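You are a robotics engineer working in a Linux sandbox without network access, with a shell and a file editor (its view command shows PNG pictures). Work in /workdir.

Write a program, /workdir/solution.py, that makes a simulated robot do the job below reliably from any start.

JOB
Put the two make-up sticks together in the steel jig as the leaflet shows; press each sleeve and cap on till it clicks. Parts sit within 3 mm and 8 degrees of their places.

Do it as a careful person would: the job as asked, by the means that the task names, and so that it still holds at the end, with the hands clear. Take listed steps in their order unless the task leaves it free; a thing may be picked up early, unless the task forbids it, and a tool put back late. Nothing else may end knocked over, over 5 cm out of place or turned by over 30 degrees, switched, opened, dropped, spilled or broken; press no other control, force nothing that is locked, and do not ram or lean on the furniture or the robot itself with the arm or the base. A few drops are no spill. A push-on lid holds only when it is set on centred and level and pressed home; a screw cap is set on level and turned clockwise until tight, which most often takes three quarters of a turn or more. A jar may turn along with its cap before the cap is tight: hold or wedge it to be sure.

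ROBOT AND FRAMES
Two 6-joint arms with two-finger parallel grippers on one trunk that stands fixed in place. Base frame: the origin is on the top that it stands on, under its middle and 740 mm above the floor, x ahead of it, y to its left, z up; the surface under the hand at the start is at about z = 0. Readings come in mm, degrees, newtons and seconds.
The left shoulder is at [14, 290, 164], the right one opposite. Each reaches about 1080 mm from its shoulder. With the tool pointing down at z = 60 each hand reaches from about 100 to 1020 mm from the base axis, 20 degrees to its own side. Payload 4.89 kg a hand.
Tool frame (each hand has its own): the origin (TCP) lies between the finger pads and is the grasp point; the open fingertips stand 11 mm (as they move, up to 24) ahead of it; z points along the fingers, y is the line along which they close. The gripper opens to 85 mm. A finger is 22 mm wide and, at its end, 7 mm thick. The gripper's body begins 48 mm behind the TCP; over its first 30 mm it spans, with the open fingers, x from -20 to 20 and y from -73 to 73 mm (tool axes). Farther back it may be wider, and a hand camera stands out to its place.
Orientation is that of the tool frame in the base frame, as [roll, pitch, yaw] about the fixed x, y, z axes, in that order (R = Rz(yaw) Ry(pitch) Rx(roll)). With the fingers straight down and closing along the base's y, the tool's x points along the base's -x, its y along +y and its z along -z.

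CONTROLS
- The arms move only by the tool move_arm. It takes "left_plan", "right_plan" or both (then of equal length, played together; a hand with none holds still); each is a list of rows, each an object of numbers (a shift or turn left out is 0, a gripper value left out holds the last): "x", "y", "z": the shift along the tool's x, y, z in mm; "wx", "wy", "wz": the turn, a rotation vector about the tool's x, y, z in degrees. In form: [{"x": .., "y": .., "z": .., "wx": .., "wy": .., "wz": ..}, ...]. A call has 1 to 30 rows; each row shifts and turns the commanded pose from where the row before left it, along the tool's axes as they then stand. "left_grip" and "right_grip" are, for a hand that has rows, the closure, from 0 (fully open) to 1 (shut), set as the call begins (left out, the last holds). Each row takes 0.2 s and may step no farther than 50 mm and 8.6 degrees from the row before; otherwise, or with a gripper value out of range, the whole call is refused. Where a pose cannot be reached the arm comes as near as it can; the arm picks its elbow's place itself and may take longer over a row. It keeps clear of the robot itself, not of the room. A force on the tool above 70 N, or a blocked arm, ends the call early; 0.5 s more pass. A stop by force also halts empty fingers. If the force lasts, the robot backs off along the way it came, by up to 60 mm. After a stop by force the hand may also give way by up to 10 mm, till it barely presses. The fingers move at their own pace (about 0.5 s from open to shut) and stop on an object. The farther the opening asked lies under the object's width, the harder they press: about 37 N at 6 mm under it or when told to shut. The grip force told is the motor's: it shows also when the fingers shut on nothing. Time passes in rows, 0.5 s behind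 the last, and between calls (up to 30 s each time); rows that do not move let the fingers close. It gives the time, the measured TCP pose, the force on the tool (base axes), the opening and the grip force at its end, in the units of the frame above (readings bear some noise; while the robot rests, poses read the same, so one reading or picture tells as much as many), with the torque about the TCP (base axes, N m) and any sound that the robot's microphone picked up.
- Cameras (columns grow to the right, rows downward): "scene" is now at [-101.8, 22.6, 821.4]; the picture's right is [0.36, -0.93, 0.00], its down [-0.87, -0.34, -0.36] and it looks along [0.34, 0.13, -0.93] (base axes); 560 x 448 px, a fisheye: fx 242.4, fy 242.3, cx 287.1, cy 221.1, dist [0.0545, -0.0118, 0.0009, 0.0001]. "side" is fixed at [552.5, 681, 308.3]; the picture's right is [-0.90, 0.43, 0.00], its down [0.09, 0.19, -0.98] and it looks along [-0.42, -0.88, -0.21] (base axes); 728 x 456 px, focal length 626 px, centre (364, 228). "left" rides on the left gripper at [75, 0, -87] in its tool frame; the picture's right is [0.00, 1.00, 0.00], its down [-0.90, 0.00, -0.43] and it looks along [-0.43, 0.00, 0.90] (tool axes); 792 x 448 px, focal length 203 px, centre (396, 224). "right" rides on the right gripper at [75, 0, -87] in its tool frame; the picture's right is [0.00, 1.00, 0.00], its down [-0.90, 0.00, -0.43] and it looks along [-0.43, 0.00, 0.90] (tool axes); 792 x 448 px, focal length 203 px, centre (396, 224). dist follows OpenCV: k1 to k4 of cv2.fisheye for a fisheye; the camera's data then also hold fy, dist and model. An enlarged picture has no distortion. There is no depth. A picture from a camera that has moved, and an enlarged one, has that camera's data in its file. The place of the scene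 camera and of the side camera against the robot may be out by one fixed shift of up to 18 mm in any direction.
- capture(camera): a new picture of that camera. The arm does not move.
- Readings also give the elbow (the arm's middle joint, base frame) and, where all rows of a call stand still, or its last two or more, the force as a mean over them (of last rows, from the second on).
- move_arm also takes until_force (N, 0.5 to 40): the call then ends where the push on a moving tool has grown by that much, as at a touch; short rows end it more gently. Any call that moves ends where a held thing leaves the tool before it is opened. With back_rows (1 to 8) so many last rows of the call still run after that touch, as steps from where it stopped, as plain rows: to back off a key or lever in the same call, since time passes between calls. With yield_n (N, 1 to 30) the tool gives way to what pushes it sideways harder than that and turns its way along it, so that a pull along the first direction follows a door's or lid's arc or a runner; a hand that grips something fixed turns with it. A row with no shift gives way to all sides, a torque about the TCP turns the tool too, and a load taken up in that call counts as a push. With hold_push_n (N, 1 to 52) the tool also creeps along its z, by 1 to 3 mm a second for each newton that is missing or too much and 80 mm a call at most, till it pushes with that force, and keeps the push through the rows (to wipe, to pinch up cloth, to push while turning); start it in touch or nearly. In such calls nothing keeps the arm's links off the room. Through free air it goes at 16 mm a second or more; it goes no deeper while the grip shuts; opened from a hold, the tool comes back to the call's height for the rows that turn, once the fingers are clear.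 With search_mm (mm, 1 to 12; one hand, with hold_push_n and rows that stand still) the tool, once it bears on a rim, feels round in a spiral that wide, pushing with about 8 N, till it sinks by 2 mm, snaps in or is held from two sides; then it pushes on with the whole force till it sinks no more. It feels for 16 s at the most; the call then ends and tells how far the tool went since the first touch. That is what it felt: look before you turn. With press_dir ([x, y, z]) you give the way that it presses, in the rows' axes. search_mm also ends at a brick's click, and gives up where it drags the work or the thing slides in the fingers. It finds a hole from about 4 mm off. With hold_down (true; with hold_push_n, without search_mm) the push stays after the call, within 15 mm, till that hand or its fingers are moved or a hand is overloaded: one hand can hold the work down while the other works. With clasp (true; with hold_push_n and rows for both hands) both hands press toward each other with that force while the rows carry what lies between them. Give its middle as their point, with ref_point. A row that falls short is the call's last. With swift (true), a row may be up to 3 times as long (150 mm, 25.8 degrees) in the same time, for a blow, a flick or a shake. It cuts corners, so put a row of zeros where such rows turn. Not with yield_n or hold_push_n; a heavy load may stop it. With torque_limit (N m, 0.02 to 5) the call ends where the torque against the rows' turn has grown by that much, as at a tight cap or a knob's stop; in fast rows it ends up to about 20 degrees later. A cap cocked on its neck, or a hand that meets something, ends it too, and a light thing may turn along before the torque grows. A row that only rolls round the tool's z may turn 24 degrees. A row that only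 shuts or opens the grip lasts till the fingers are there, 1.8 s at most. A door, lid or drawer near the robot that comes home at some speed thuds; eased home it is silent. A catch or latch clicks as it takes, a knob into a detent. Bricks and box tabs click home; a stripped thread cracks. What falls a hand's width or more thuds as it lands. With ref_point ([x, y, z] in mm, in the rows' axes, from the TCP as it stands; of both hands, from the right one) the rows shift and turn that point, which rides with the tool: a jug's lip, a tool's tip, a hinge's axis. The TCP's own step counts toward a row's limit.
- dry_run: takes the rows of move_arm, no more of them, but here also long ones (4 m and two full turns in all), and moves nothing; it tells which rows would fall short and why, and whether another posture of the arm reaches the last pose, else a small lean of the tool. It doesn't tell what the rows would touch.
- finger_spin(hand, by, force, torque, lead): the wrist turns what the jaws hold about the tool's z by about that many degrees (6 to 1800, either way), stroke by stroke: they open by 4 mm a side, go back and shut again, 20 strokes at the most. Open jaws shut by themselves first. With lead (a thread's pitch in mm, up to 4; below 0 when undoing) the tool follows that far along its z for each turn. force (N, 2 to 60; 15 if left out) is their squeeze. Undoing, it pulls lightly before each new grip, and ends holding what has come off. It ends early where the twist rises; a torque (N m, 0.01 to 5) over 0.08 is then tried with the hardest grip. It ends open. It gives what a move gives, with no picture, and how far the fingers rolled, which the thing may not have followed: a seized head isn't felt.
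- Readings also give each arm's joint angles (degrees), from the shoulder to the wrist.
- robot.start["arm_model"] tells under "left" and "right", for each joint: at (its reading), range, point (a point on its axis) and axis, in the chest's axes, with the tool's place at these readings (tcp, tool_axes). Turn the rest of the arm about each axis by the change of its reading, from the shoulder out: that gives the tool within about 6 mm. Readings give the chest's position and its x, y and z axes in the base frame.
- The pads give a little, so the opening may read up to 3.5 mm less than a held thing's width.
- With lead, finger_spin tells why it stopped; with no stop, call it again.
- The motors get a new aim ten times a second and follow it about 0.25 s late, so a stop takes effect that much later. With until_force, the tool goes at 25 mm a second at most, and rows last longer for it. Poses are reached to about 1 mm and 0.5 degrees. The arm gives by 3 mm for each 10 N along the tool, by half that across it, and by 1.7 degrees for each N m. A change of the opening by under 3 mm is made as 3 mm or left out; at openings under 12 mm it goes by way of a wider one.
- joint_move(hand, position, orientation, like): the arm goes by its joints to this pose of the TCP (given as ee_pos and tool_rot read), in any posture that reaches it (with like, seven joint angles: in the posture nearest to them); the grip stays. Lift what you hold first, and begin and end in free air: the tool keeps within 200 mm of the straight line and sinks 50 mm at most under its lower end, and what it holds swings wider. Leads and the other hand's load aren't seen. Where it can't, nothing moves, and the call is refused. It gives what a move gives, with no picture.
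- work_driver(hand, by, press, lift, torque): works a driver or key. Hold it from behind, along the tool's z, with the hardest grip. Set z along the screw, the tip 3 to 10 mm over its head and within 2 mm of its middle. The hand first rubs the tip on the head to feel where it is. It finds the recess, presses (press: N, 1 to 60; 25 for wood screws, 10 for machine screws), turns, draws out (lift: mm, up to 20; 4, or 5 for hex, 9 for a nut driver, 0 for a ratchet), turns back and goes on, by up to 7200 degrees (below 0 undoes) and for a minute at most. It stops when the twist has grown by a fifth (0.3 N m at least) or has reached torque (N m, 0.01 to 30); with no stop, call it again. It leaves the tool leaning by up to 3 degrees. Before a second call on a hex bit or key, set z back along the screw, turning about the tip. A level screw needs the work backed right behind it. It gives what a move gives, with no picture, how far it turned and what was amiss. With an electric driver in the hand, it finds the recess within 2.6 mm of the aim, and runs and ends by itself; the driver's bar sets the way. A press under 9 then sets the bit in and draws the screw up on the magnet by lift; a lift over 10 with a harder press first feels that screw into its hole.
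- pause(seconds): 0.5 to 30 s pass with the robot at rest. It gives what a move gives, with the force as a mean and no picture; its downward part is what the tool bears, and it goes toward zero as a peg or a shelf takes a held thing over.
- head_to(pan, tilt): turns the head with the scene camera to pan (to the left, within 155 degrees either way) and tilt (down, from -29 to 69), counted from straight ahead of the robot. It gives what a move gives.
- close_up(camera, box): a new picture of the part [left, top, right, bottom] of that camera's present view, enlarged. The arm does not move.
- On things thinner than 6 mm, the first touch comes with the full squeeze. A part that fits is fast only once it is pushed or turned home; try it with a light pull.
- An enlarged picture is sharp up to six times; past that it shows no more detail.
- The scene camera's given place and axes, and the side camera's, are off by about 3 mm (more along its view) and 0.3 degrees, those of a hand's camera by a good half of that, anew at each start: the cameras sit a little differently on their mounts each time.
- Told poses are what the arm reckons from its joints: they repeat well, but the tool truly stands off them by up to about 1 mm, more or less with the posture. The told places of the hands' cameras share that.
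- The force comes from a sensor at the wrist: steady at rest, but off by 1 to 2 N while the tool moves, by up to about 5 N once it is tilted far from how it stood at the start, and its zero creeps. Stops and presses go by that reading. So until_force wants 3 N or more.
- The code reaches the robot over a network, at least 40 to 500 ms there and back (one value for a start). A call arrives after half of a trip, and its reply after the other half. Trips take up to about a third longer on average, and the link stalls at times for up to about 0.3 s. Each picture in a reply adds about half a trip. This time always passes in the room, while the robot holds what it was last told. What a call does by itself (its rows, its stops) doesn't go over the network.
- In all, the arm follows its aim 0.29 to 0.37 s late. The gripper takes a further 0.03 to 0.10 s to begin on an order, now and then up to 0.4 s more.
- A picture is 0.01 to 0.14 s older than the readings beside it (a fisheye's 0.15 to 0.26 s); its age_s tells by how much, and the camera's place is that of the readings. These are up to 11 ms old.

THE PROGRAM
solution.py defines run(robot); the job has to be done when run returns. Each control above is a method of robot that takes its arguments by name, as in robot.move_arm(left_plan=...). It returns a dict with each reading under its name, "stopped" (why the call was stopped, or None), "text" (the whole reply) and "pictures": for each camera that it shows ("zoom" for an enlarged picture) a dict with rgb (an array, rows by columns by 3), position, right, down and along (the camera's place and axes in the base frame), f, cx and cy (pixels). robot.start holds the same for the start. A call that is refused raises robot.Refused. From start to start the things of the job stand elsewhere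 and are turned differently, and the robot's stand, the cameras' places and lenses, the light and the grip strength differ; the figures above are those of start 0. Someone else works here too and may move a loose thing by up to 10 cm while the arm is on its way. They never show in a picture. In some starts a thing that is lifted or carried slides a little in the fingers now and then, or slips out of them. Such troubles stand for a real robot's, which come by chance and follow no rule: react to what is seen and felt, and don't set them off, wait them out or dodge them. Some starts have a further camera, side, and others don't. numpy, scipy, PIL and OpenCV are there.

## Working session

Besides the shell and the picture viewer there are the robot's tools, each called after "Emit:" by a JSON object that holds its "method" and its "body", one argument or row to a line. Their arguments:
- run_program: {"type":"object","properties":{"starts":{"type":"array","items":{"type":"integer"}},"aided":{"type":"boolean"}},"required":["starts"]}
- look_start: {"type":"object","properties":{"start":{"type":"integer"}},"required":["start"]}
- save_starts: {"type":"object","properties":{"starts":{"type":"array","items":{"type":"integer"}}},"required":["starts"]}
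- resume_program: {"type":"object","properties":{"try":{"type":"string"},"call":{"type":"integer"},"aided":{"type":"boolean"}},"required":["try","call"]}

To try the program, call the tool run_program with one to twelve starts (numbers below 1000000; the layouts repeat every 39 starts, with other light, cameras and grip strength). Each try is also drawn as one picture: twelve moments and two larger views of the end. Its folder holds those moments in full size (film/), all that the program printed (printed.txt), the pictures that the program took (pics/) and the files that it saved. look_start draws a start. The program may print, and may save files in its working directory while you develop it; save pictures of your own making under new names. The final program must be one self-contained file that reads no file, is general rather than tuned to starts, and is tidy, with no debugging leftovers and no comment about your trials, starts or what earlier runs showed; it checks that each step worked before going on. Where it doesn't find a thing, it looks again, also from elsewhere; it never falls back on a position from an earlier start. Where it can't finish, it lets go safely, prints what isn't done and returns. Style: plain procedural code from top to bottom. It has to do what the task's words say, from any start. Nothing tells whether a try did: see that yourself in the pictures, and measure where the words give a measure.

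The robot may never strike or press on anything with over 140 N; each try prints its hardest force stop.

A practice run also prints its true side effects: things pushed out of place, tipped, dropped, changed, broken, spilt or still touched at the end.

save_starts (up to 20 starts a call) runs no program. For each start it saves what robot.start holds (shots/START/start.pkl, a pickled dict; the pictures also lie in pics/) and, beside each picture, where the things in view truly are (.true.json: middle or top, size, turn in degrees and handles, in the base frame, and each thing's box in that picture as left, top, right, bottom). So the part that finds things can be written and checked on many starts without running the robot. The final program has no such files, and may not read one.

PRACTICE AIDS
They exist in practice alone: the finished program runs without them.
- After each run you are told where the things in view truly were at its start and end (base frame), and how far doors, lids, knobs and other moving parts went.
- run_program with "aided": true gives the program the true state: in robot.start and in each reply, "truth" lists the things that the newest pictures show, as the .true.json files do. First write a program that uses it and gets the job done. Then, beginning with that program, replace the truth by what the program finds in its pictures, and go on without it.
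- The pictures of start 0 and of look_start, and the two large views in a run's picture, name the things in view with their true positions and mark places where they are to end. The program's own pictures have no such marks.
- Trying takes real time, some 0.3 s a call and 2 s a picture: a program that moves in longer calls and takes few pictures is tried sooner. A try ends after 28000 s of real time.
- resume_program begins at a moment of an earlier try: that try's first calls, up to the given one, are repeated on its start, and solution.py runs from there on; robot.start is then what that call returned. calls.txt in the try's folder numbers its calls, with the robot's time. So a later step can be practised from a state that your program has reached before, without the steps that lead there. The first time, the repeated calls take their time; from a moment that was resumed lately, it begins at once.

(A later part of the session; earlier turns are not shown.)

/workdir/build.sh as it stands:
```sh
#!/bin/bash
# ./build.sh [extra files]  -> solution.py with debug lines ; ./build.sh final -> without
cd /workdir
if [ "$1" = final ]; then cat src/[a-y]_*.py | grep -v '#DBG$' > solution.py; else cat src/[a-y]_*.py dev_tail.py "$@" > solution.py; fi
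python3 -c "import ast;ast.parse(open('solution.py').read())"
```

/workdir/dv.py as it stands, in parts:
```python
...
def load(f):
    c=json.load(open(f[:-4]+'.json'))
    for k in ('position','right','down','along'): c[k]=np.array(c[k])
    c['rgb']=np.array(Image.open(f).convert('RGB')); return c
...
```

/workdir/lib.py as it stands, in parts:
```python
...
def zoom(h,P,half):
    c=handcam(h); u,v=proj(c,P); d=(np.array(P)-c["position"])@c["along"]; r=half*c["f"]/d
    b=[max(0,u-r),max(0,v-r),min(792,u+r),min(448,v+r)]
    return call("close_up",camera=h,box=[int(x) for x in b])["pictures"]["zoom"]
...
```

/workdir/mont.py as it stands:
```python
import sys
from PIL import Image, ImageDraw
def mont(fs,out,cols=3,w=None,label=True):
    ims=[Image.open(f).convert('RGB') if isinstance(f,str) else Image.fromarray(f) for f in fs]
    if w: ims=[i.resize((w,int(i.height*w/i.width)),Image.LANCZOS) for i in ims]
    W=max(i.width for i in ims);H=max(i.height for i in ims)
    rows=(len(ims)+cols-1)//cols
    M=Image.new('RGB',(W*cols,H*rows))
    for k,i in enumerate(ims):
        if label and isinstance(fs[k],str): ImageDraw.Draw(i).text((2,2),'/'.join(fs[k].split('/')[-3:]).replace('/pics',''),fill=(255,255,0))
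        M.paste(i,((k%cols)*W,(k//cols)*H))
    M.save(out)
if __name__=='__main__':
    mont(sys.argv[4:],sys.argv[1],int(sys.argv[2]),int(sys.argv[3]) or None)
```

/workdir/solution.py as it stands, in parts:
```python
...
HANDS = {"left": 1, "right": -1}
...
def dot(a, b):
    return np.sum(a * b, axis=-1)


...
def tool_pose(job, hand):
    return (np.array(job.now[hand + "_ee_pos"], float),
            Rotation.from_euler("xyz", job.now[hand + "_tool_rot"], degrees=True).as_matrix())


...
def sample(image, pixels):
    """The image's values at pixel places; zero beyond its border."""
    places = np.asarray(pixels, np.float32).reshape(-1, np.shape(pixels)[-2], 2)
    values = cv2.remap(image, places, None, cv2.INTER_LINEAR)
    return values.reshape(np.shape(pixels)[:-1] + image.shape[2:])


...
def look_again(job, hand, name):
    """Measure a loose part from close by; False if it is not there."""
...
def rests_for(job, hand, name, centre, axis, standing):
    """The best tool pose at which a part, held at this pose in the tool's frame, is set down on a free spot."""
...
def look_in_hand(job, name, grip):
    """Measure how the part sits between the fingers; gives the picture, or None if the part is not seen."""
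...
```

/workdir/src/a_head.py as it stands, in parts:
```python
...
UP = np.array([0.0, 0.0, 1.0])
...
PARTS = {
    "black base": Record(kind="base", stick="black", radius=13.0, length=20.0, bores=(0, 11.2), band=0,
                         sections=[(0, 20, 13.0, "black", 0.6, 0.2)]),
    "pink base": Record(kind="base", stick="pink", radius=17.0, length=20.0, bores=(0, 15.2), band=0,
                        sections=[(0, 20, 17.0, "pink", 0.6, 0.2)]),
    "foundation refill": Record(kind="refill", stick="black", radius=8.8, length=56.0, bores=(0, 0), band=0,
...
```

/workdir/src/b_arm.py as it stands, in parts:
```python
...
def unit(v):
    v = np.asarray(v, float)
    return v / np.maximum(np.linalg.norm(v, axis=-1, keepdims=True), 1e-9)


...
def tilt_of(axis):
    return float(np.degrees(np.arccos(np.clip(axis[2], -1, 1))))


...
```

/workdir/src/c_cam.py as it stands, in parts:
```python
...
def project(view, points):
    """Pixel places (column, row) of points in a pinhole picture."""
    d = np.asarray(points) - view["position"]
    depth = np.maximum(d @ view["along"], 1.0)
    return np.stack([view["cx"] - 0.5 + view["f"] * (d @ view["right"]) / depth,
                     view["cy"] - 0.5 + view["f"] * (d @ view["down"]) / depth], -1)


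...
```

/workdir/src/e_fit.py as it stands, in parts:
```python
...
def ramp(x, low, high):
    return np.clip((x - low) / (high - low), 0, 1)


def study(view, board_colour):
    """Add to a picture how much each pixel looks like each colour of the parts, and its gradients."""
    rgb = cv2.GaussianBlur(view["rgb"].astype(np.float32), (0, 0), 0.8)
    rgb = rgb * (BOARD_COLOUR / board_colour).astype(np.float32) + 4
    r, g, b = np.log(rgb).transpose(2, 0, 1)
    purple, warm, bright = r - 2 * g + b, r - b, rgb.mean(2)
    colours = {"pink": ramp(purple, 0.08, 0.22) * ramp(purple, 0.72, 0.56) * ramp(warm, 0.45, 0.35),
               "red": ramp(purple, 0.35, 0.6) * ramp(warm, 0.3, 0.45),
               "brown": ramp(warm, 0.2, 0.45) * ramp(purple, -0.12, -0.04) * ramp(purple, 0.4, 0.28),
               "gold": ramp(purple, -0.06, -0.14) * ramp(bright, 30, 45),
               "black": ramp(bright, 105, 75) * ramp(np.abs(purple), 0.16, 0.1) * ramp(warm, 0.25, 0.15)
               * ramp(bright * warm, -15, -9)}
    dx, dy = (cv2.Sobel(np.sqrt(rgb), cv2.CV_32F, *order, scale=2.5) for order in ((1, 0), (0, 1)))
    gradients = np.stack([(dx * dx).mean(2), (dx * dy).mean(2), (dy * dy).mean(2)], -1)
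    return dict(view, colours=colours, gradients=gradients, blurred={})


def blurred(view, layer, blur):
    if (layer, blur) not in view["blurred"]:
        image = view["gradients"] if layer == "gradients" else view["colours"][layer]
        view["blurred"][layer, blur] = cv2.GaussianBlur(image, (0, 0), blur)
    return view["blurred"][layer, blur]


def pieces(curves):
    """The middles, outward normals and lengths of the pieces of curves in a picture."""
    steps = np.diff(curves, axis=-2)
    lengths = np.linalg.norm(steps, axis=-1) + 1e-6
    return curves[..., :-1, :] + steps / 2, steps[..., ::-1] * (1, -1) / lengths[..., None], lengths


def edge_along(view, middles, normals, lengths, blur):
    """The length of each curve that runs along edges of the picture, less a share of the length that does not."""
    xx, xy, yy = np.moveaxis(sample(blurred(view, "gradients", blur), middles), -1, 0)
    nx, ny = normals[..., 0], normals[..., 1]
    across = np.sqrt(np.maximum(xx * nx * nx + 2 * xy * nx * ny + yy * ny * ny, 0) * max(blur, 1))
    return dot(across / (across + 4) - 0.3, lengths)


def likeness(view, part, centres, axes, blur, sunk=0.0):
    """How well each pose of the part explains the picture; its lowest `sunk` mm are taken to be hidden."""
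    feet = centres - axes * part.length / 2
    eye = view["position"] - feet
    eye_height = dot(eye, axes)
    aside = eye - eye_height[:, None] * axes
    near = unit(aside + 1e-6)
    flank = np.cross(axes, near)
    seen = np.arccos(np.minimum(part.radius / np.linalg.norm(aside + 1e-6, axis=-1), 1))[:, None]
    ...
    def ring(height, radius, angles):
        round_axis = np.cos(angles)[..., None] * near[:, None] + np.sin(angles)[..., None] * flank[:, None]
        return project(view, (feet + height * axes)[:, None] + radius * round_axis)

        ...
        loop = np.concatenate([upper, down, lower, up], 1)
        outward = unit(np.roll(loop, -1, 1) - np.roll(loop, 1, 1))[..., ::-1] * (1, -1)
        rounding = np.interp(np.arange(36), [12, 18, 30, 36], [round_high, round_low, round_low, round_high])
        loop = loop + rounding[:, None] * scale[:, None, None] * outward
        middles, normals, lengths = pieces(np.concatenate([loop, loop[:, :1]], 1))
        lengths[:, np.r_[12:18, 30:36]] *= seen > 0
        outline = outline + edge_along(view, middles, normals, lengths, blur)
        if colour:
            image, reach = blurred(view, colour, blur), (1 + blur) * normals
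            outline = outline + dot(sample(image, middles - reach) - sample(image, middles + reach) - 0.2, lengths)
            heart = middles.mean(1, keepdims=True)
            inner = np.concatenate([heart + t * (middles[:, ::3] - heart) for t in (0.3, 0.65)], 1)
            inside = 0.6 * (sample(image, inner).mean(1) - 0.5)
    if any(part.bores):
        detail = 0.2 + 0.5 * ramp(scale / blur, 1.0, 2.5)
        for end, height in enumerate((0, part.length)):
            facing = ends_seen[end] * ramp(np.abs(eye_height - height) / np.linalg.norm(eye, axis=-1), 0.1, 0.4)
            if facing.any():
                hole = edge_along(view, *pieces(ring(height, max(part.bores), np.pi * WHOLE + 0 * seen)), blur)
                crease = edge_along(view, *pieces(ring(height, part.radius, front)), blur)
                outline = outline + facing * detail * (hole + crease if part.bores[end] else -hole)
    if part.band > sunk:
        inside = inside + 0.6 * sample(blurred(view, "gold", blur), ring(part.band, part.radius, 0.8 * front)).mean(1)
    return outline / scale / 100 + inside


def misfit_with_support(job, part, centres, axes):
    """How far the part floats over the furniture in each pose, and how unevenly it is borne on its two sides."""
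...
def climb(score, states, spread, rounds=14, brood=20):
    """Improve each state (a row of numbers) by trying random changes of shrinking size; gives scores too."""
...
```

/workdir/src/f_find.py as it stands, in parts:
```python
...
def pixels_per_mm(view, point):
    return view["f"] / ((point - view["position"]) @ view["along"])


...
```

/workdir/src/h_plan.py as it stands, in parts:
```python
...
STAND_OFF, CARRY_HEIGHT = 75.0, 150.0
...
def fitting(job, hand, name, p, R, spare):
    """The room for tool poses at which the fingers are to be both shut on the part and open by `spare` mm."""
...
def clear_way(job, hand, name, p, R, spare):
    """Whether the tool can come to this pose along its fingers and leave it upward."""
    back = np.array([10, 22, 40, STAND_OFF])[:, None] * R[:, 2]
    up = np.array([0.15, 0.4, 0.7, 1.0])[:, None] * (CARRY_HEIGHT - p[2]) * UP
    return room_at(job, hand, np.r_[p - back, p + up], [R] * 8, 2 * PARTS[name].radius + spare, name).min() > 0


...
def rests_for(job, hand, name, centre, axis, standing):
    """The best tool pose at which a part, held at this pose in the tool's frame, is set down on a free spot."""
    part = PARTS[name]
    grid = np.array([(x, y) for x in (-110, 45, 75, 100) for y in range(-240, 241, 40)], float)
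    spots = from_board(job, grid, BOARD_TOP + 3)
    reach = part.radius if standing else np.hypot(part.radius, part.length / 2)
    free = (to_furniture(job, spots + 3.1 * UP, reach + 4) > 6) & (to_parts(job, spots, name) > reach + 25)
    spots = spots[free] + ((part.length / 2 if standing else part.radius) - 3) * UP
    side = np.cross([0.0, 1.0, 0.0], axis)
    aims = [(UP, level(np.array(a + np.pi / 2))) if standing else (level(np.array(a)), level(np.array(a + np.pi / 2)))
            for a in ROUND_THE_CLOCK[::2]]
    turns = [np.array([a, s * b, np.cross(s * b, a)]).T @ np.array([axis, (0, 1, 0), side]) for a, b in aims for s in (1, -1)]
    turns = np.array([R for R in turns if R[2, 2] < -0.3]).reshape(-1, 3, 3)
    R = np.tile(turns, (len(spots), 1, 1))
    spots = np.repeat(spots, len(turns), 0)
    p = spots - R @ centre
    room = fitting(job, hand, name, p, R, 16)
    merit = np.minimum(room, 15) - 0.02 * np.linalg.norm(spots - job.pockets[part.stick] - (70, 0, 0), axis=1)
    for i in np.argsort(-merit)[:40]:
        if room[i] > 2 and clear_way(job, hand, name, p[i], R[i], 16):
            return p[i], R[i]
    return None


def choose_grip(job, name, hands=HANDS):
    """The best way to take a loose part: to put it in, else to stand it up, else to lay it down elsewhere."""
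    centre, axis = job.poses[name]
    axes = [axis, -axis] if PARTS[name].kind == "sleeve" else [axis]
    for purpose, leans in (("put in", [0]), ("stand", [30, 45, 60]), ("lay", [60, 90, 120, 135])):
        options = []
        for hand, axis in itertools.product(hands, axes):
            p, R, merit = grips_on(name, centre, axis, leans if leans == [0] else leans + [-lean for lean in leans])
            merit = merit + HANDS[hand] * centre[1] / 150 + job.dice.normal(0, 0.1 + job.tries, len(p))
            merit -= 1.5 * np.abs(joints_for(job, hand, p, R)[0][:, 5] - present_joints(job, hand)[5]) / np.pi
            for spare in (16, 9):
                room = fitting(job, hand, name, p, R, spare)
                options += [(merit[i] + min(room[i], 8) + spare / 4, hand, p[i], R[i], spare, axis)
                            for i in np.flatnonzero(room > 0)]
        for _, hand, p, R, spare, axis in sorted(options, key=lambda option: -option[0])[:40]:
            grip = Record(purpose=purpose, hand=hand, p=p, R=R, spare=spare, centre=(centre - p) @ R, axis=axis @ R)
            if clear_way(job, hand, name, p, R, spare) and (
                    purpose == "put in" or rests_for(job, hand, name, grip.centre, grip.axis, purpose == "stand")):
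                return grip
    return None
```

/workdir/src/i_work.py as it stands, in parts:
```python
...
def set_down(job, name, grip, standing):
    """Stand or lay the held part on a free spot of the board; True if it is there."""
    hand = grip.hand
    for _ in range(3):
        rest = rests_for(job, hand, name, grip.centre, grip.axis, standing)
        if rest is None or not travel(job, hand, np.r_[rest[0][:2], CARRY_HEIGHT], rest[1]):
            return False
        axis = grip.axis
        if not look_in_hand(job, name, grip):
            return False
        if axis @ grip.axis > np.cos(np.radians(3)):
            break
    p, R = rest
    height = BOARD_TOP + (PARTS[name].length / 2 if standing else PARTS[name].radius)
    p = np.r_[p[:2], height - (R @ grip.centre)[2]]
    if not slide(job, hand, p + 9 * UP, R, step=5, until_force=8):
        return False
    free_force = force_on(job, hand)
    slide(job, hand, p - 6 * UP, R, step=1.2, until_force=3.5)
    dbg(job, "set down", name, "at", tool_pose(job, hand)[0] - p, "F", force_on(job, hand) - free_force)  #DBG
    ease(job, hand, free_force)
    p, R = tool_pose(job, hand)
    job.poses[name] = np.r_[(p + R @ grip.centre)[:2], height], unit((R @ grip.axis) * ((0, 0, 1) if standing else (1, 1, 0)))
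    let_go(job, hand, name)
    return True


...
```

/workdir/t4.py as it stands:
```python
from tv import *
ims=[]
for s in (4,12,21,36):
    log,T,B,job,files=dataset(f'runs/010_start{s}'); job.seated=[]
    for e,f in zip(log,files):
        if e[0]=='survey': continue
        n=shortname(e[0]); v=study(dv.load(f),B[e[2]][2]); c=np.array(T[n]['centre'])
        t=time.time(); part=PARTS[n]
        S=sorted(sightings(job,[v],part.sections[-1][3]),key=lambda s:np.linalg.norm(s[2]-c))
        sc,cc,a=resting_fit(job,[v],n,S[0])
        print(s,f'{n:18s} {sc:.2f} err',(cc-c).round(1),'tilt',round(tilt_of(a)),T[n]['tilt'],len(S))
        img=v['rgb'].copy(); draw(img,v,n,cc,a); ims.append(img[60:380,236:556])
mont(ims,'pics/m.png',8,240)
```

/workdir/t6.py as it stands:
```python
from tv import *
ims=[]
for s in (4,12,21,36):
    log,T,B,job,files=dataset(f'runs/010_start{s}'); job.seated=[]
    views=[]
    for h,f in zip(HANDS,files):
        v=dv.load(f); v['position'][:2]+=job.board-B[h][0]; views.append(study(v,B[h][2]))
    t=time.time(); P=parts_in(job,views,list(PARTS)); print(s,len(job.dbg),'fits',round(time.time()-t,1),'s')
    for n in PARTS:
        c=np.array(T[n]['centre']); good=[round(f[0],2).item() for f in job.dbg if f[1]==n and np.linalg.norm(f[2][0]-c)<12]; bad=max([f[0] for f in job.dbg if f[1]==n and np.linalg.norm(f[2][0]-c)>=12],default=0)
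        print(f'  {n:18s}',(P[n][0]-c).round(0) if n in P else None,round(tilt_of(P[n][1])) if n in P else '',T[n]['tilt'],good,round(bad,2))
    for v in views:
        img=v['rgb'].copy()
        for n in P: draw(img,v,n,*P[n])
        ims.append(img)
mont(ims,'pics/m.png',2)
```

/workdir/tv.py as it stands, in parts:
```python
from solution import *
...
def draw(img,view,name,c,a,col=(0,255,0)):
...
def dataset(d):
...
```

```bash
cd /workdir/runs/011_start0; cat log.txt; tail -5 calls.txt | cut -c1-200; python3 ../../mont.py ../../pics/m.png 3 640 f*.jpg
```

```text
  11.9 c8   pic f001_jig
  11.9 c8   pic f002_jig
  11.9 c8   jig [np.float64(3.56), np.float64(1.5)] [ 286.24 -105.48   27.16] [ 1.9  -2.46 -0.84]
  16.1 c11  pic f003_survey
  16.1 c11  pic f004_survey
  16.1 c11  survey {'black base': ([283.0, 171.0, 18.0], 0), 'black cap': ([411.0, 46.0, 21.0], 90), 'slim sleeve': ([437.0, 126.0, 19.0], 90), 'wide sleeve': ([224.0, -260.0, 25.0], 0), 'foundation refill': ([316.0, 238.0, 28.0], 0), 'pink base': ([372.0, -438.0, 10.0], 0), 'pink cap': ([209.0, -355.0, 25.0], 90), 'blush refill': ([193.0, -195.0, 32.0], 0)}
  42.3 c15  pic f005_jig
  42.3 c15  seat black base left turn 0 -0.05 [-1.57  1.24 -1.62]
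  48.5 c20  pic f006_jig
  48.5 c20  seat black base left turn -30 0.50 [-1.18  0.92 -0.73]
  58.2 c25  pic f007_jig
  58.2 c25  seat black base left turn 180 1.09 [ 0.74  0.07 -0.61]
  64.1 c29  pic f008_close_black_base
  64.1 c29  close black base 1.57 [285.86 174.34  15.45] 23.26 moved [ 2.64  3.14 -2.62]
  67.5 c32  pic f009_close_black_base
  67.5 c32  close black base 1.54 [281.47 174.95  17.67] 2.48 moved [-2.58  0.22 -2.42]
  70.9 c35  pic f010_close_black_base
  70.9 c35  close black base 1.58 [286.64 175.48  13.59] 24.43 moved [ 5.51  0.56 -4.44]
  77.7 c38  take black base stand left short 1.31 spare 16 tool z [-0.06 -0.25 -0.97] x [-0.92 -0.36  0.15]
  80.4 c40    width 26.40 grip 21.30 F [-0.2  0.2 -0.3]
  86.0 c43  pic f011_held_black_base
  86.0 c43  held black base 0.96 shift [ 4.96  0.32 -4.91] turn 22.44
39 79.5 s move_arm
40 80.4 s move_arm
41 82.2 s move_arm
42 86.0 s move_arm
43 86.0 s close_up
```

View /workdir/pics/m.png

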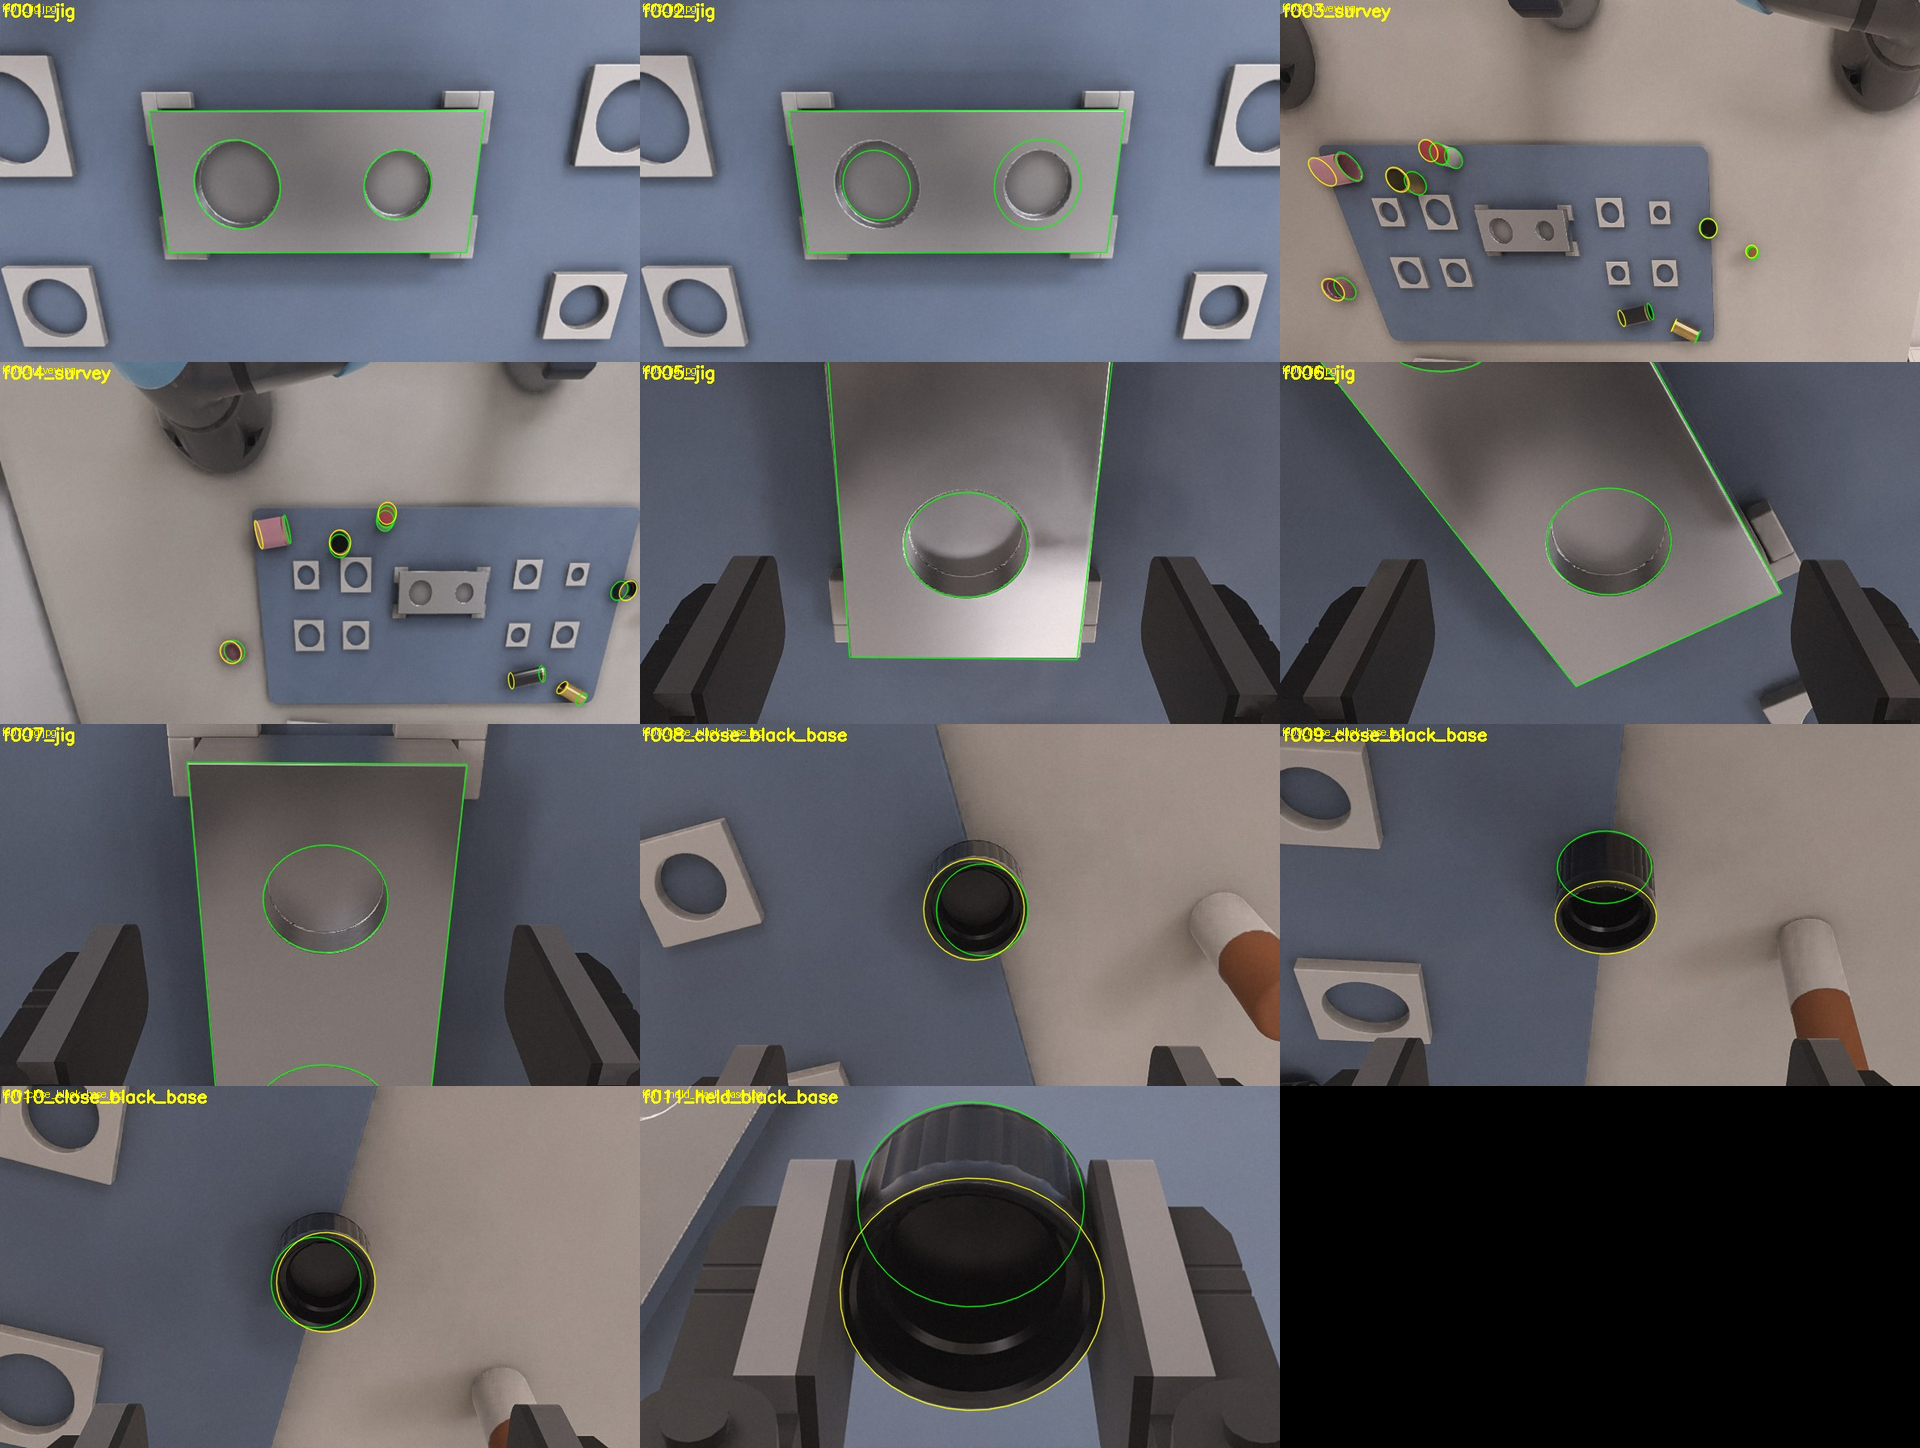

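```bash
cd /workdir; python3 - <<'EOF'
s=open('src/e_fit.py').read()
s=s.replace("gradients = np.stack([(dx * dx).mean(2), (dx * dy).mean(2), (dy * dy).mean(2)], -1)","gradients = np.stack([(dx * dx).mean(2), (dx * dy).mean(2), (dy * dy).mean(2), np.ones_like(r)], -1)")
s=s.replace("xx, xy, yy = np","xx, xy, yy, visible = np").replace("return dot(across / (across + 4) - 0.3, lengths)","return dot(across / (across + 4) - 0.3 * visible, lengths)")
s=s.replace('''def likeness(''','''def contrast_along(view, colour, middles, normals, blur):
    """How much more of the colour there is on the inner side of each piece than on the outer."""
    image, reach = blurred(view, colour, blur), (1 + blur) * normals
    return sample(image, middles - reach) - sample(image, middles + reach)


def likeness(''')
s=s.replace('''            image, reach = blurred(view, colour, blur), (1 + blur) * normals
            outline = outline + dot(sample(image, middles - reach) - sample(image, middles + reach) - 0.2, lengths)
''','''            outline = outline + dot(contrast_along(view, colour, middles, normals, blur) - 0.2, lengths)
''')
s=s.replace("inside = 0.6 * (sample(image, inner).mean(1) - 0.5)","inside = 0.6 * (sample(blurred(view, colour, blur), inner).mean(1) - 0.5)")
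s=s.replace('''                crease = edge_along(view, *pieces(ring(height, part.radius, front)), blur)
                outline = outline + facing * detail * (hole + crease if part.bores[end] else -hole)
''','''                middles, normals, lengths = pieces(ring(height, part.radius, front * (1 - 2 * end)))
                crease = edge_along(view, middles, normals, lengths, blur)
                mirroring = dot(np.maximum(contrast_along(view, colour, middles, normals, blur), 0), lengths)
                outline = outline + facing * (0.8 * mirroring + detail * (hole + crease if part.bores[end] else -hole))
''')
open('src/e_fit.py','w').write(s)
EOF
./build.sh; cat >> tv.py <<'EOF'
import pickle
def restore(path):
    """path: runs/NNN_startK/fNNN_xxx.pkl -> job, raw view (with rgb), hand"""
    import os
    st,v=pickle.load(open(path,'rb')); d=os.path.dirname(path)
    job=Record(**st); job.tries=0; job.dice=np.random.default_rng(0); job.heard=[]
    best=None
    for f in glob.glob(d+'/pics/*zoom.json'):
        j=json.load(open(f)); e=np.linalg.norm(np.array(j['position'])-v['position'])+abs(j['cx']-v['cx'])+abs(j['f']-v['f'])+0.01*abs(int(os.path.basename(f)[:3])-job.ncall)
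        if best is None or e<best[0]: best=(e,f)
    v['rgb']=dv.load(best[1][:-5]+'.png')['rgb']
    hand=min(HANDS,key=lambda h:np.linalg.norm(np.array(job.now[h+'_ee_pos'])-v['position']))
    return job,v,hand
import solution
solution.dbg=lambda job,*a:print('   ',*a)
solution.dbg_save=lambda job,tag,view,img:SHOTS.append(img)
SHOTS=[]
def offline(path):
    job,v,hand=restore(path)
    solution.close_view=lambda *a:dict(v)
    return job,v,hand
EOF
cat > t8.py <<'EOF'
from tv import *
for f in sorted(glob.glob('runs/011_start0/f*close*.pkl')):
    job,v,hand=offline(f); look_again(job,hand,'black base')
job,v,hand=offline('runs/011_start0/f011_held_black_base.pkl'); g=job.grip
look_in_hand(job,'black base',g); print(g.centre,g.axis)
r=rests_for(job,hand,'black base',g.centre,g.axis,True); print(r, tool_pose(job,hand))
EOF
python3 t8.py; python3 t4.py | grep -E "base|wide"
```

```text
    close black base 1.692269292959098 [285.93 174.44  15.44] 23.291188037701964 moved [ 2.7   3.24 -2.62]
    close black base 1.5851303466421867 [282.91 175.07  16.13] 3.0713157090729353 moved [-1.14  0.34 -3.96]
    close black base 1.6742243378371622 [286.25 175.27  14.71] 24.201531387815137 moved [ 5.13  0.35 -3.32]
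    held black base 1.0151000229284974 shift [ 4.79  0.3  -4.72] turn 23.12929933201839
[ 1.74  0.3  16.03] [ 0.1  -0.   -0.99]
None (array([365.1, -72.2, 149.6]), array([[-0.43,  0.87, -0.25],
       [ 0.75,  0.5 ,  0.43],
       [ 0.5 , -0.  , -0.87]]))
4 black base         1.59 err [0.2 0.1 2.5] tilt 3 0 3
4 wide sleeve        1.50 err [ 0.2 -0.8  1.6] tilt 1 0 2
4 pink base          2.04 err [-0.2  0.4  1.3] tilt 0 0 2
12 black base         1.67 err [0.1 2.  0.1] tilt 25 42 3
12 wide sleeve        1.56 err [ 1.4 -0.2  1.3] tilt 1 0 3
12 pink base          1.89 err [0.9 1.3 2.1] tilt 0 0 1
21 black base         1.47 err [-0.3  1.8 -0.1] tilt 2 0 3
21 wide sleeve        1.54 err [ 2.   1.1 -1.4] tilt 1 0 2
21 pink base          2.10 err [-0.6 -0.3  0.6] tilt 1 0 1
36 black base         1.31 err [ 2.5 -0.8 -0.1] tilt 28 24 3
36 pink base          1.99 err [-2.8  0.7  2.7] tilt 2 0 1
```

```bash
cd /workdir; cat > t9.py <<'EOF'
from tv import *
ims=[]
cases=[]
for f in sorted(glob.glob('runs/011_start0/f*close*.pkl'))[::2]:
    job,v,hand=offline(f); cases.append((job,study(v,job.colour[hand]),np.array([282,174.5,18.]),UP))
log,T,B,job,files=dataset('runs/010_start12'); t=np.radians(42)
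cases.append((job,study(dv.load(files[2]),B['left'][2]),np.array(T['black twist base']['centre'],float),np.array([0,np.sin(t),np.cos(t)])))
part=PARTS['black base']
for job,v,c,a in cases:
    sc=pixels_per_mm(v,c); st=np.r_[c,a][None].repeat(4,0)
    for bm,size in ((0.5,0.7),(0.35,0.4)):
        st,s=climb(lambda s:likeness(v,part,s[:,:3],unit(s[:,3:]),round(bm*sc,1)),st,size*np.array([1,1,1,.02,.02,.02]))
    b=st[s.argmax()]; print(s,b,tilt_of(unit(b[3:])),misfit_with_support(job,part,b[None,:3],unit(b[None,3:])))
    uv=project(v,c); k=3
    w=dict(v,f=v['f']*k,cx=(v['cx']-uv[0]+90)*k,cy=(v['cy']-uv[1]+90)*k)
    M=np.array([[k,0,(-uv[0]+90.5)*k-0.5],[0,k,(-uv[1]+90.5)*k-0.5]])
    wa=lambda im:cv2.warpAffine(im,M,(540,540),flags=cv2.INTER_CUBIC)
    img=wa((255*(v['rgb']/255.)**0.6).astype('u1')); ims.append(img.copy()); draw(img,w,'black base',b[:3],unit(b[3:])); ims.append(img)
    ims.append(wa((np.stack([v['colours']['black']]*3,-1)*255).astype('u1')))
    g=np.sqrt(v['gradients'][...,0]+v['gradients'][...,2]); ims.append(wa((np.stack([g/(g+4)]*3,-1)*255).astype('u1')))
mont(ims,'pics/m.png',4,420)
EOF
python3 t9.py
```

```text
Traceback (most recent call last):
  File "/workdir/t9.py", line 7, in <module>
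    cases.append((job,study(dv.load(files[2]),B['left'][2]),np.array(T['black twist base']['centre'],float),np.array([0,np.sin(t),np.cos(t)])))
                                                                     ~^^^^^^^^^^^^^^^^^^^^
KeyError: 'black twist base'
```

View /workdir/pics/m.png

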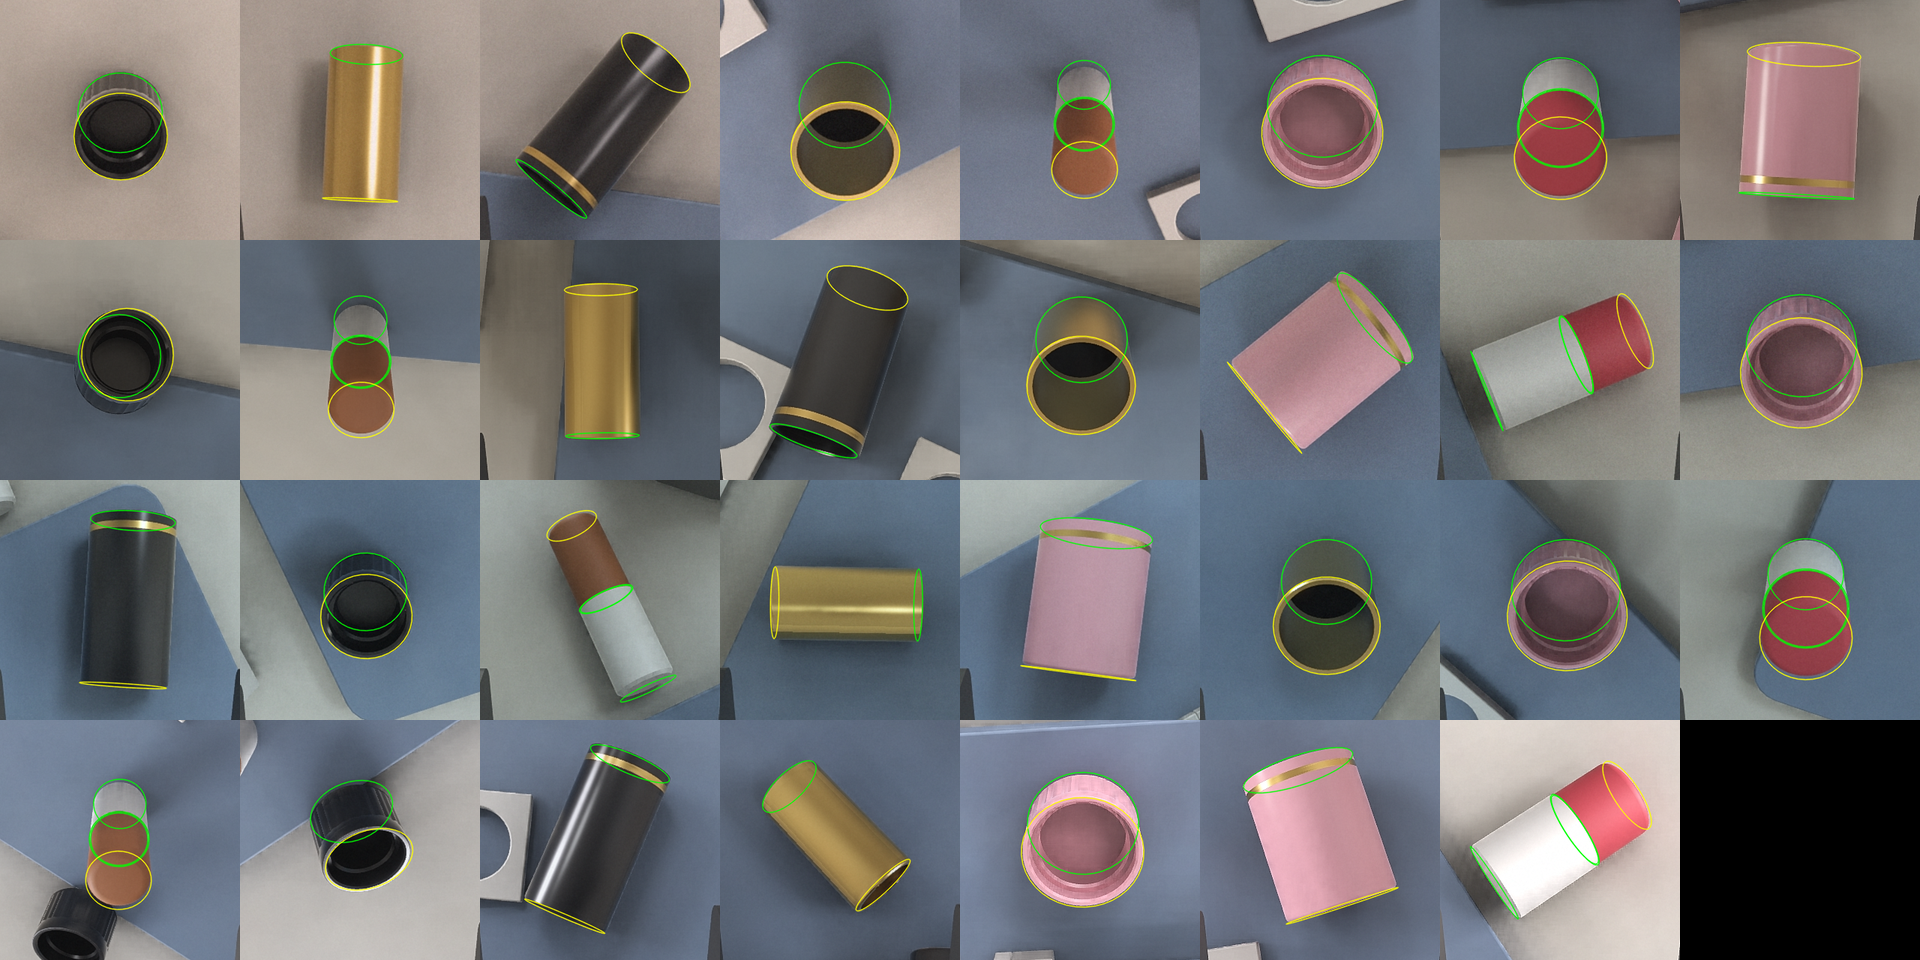

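```bash
cd /workdir; sed -i "s/T\['black twist base'\]/T['black base']/" t9.py; python3 t9.py
```

```text
[1.6  1.6  1.6  1.59] [280.77 174.89  19.97  -0.02   0.01   0.95] 1.5234491435426778 (array([2.]), array([0.18]))
[1.58 1.58 1.57 1.57] [280.72 174.59  19.58  -0.03  -0.02   1.  ] 2.099249614594215 (array([1.11]), array([1.96]))
[1.54 1.54 1.56 1.57] [359.72 333.25  19.45   0.01   0.67   0.8 ] 40.24194729480353 (array([3.42]), array([0.8]))
```

View /workdir/pics/m.png

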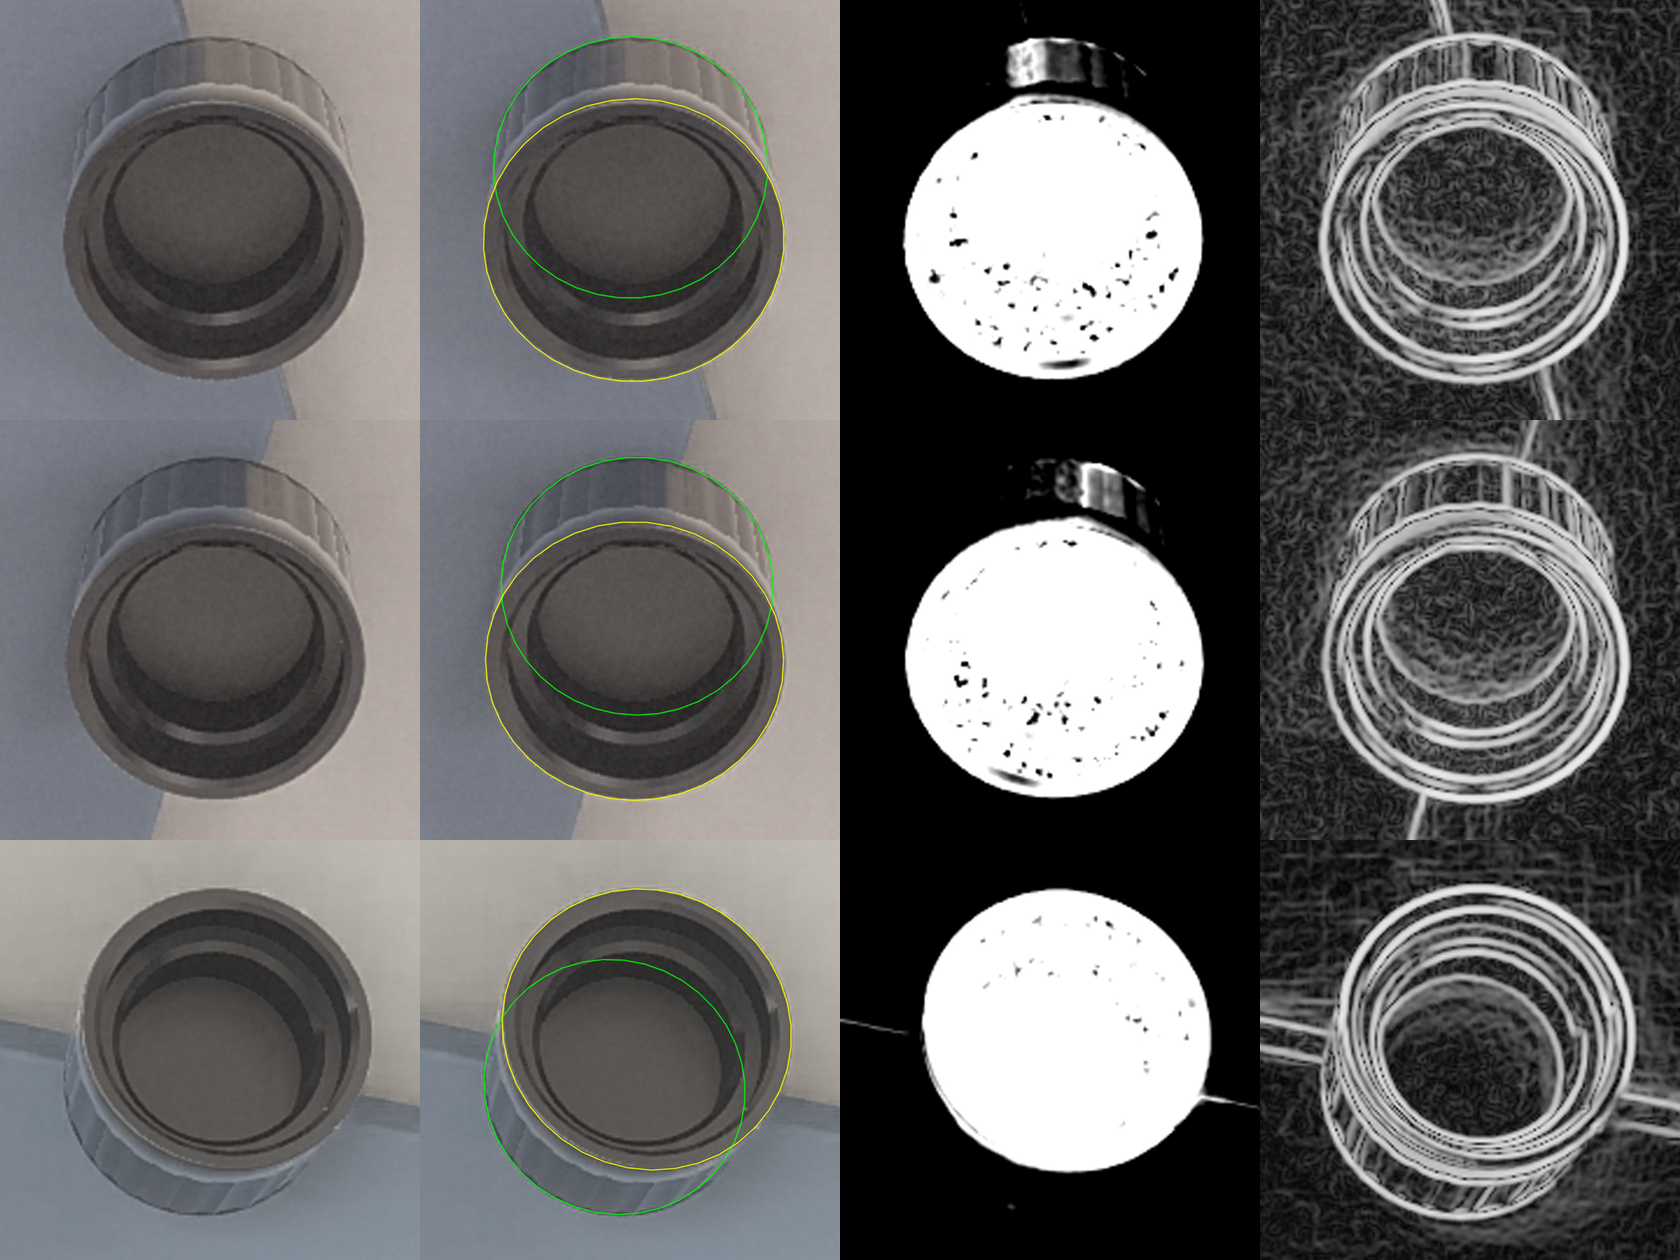

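```bash
cd /workdir; python3 - <<'EOF'
s=open('src/e_fit.py').read()
s=s.replace("outline = outline + facing * (0.8 * mirroring + detail * (hole + crease if part.bores[end] else -hole))","outline = outline + facing * (apart * (mirroring + detail * crease) + detail * (hole if part.bores[end] else -hole))")
s=s.replace("        detail = 0.2 + 0.5 * ramp(scale / blur, 1.0, 2.5)\n","""        detail = 0.2 + 0.5 * ramp(scale / blur, 1.0, 2.5)
        side_width = part.length * (np.linalg.norm(aside, axis=-1) - part.radius) / np.linalg.norm(eye, axis=-1)
        apart = ramp(side_width * scale / (1 + blur), 1, 3)
""")
s=s.replace('''"black": ramp(bright, 105, 75) * ramp(np.abs(purple), 0.16, 0.1) * ramp(warm, 0.25, 0.15)''','''"black": ramp(bright, 105, 75) * ramp(bright * np.abs(purple), 11, 7) * ramp(bright * warm, 18, 11)''')
open('src/e_fit.py','w').write(s)
s=open('src/h_plan.py').read()
a=s.index("    p = spots - R @ centre\n"); b=s.index("def choose_grip")
s=s[:a]+'''    for drop in (0, 3, 7):
        p = spots + drop * UP - R @ centre
        room = fitting(job, hand, name, p, R, 16)
        merit = np.minimum(room, 15) - 0.02 * np.linalg.norm(spots - job.pockets[part.stick] - (70, 0, 0), axis=1)
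        for i in np.argsort(-merit)[:40]:
            if room[i] > 2 and clear_way(job, hand, name, p[i], R[i], 16):
                return Record(p=p[i], R=R[i], drop=drop)
    return None


'''+s[b:]
s=s.replace('''            if clear_way(job, hand, name, p, R, spare) and (
                    purpose == "put in" or rests_for(job, hand, name, grip.centre, grip.axis, purpose == "stand")):
                return grip
''','''            if clear_way(job, hand, name, p, R, spare):
                rest = purpose == "put in" or rests_for(job, hand, name, grip.centre, grip.axis, purpose == "stand")
                if rest is True or (rest and rest.drop == 0):
                    return grip
''')
open('src/h_plan.py','w').write(s)
s=open('src/i_work.py').read()
s=s.replace("np.r_[rest[0][:2], CARRY_HEIGHT], rest[1])","np.r_[rest.p[:2], CARRY_HEIGHT], rest.R)")
s=s.replace("    p, R = rest\n","    p, R = rest.p, rest.R\n").replace("p + 9 * UP, R, step=5, until_force=8","p + (9 + rest.drop) * UP, R, step=5, until_force=8")
open('src/i_work.py','w').write(s)
EOF
./build.sh; sed -i 's/print(r, tool_pose(job,hand))/print(r)/' t8.py; python3 t8.py; python3 t4.py | grep -E "base|wide"; python3 t6.py | cut -c1-70 | grep -E "base|wide|fits"
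```

```text
    close black base 1.6535829277945322 [281.07 174.81  19.18] 1.5376124490109073 moved [-2.16  3.61  1.11]
    close black base 1.6536380548463385 [281.49 174.96  17.59] 3.326108677175583 moved [-2.57  0.23 -2.5 ]
    close black base 1.646858131673996 [286.41 175.36  14.26] 25.28218157471481 moved [ 5.29  0.43 -3.77]
    held black base 1.0295223632679438 shift [ 4.82  0.3  -4.76] turn 22.941820405064377
[ 1.76  0.3  15.99] [ 0.11 -0.   -0.99]
namespace(p=array([359.21, -68.31,  36.71]), R=array([[ 0.5 ,  0.87,  0.05],
       [ 0.86, -0.5 ,  0.09],
       [ 0.11, -0.  , -0.99]]), drop=3)
4 black base         1.66 err [0.1 0.2 3. ] tilt 3 0 3
4 wide sleeve        1.54 err [ 0.4 -0.9  1.8] tilt 1 0 2
4 pink base          2.06 err [-0.2  0.5  1.4] tilt 0 0 2
12 black base         1.63 err [-0.3  2.2  2.2] tilt 29 42 3
12 wide sleeve        1.59 err [ 1.7 -0.1  1.9] tilt 1 0 3
12 pink base          1.90 err [0.9 1.3 2. ] tilt 1 0 1
21 black base         1.53 err [-0.4  1.7  0.1] tilt 2 0 3
21 wide sleeve        1.57 err [ 1.8  1.2 -1. ] tilt 2 0 2
21 pink base          2.12 err [-0.5 -0.3  0.6] tilt 1 0 1
36 black base         1.35 err [ 2.5 -0.7 -0.1] tilt 29 24 3
36 pink base          2.00 err [-2.9  0.7  2.8] tilt 2 0 1
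4 61 fits 16.6 s
  black base         [-1. -0.  1.] 6 0 [1.61] 1.15
  pink base          [1. 0. 3.] 8 0 [1.69, 1.69] 1.38
  wide sleeve        [ 0. -1. -1.] 4 0 [1.46, 1.46, 1.46] 1.41
12 55 fits 14.8 s
  black base         [ 1.  2. -4.] 25 42 [1.63] 0.99
  pink base          [2. 0. 2.] 6 0 [1.89] 1.09
  wide sleeve        [ 2.  1. -1.] 1 0 [1.68, 1.68] 1.17
21 51 fits 14.1 s
  black base         [ 0. -1.  3.] 5 0 [1.59] 1.14
  pink base          [-1.  2.  0.] 3 0 [1.81, 1.81] 1.13
  wide sleeve        [ 0. -1. -1.] 5 0 [1.22, 1.22] 1.28
36 61 fits 15.1 s
  black base         [ 5. -2. -1.] 19 24 [1.67] 0.91
  pink base          [4. 0. 1.] 6 0 [1.74, 1.74] 1.22
  wide sleeve        [ 5. -1. -2.] 2 0 [1.86, 1.86] 1.15
```

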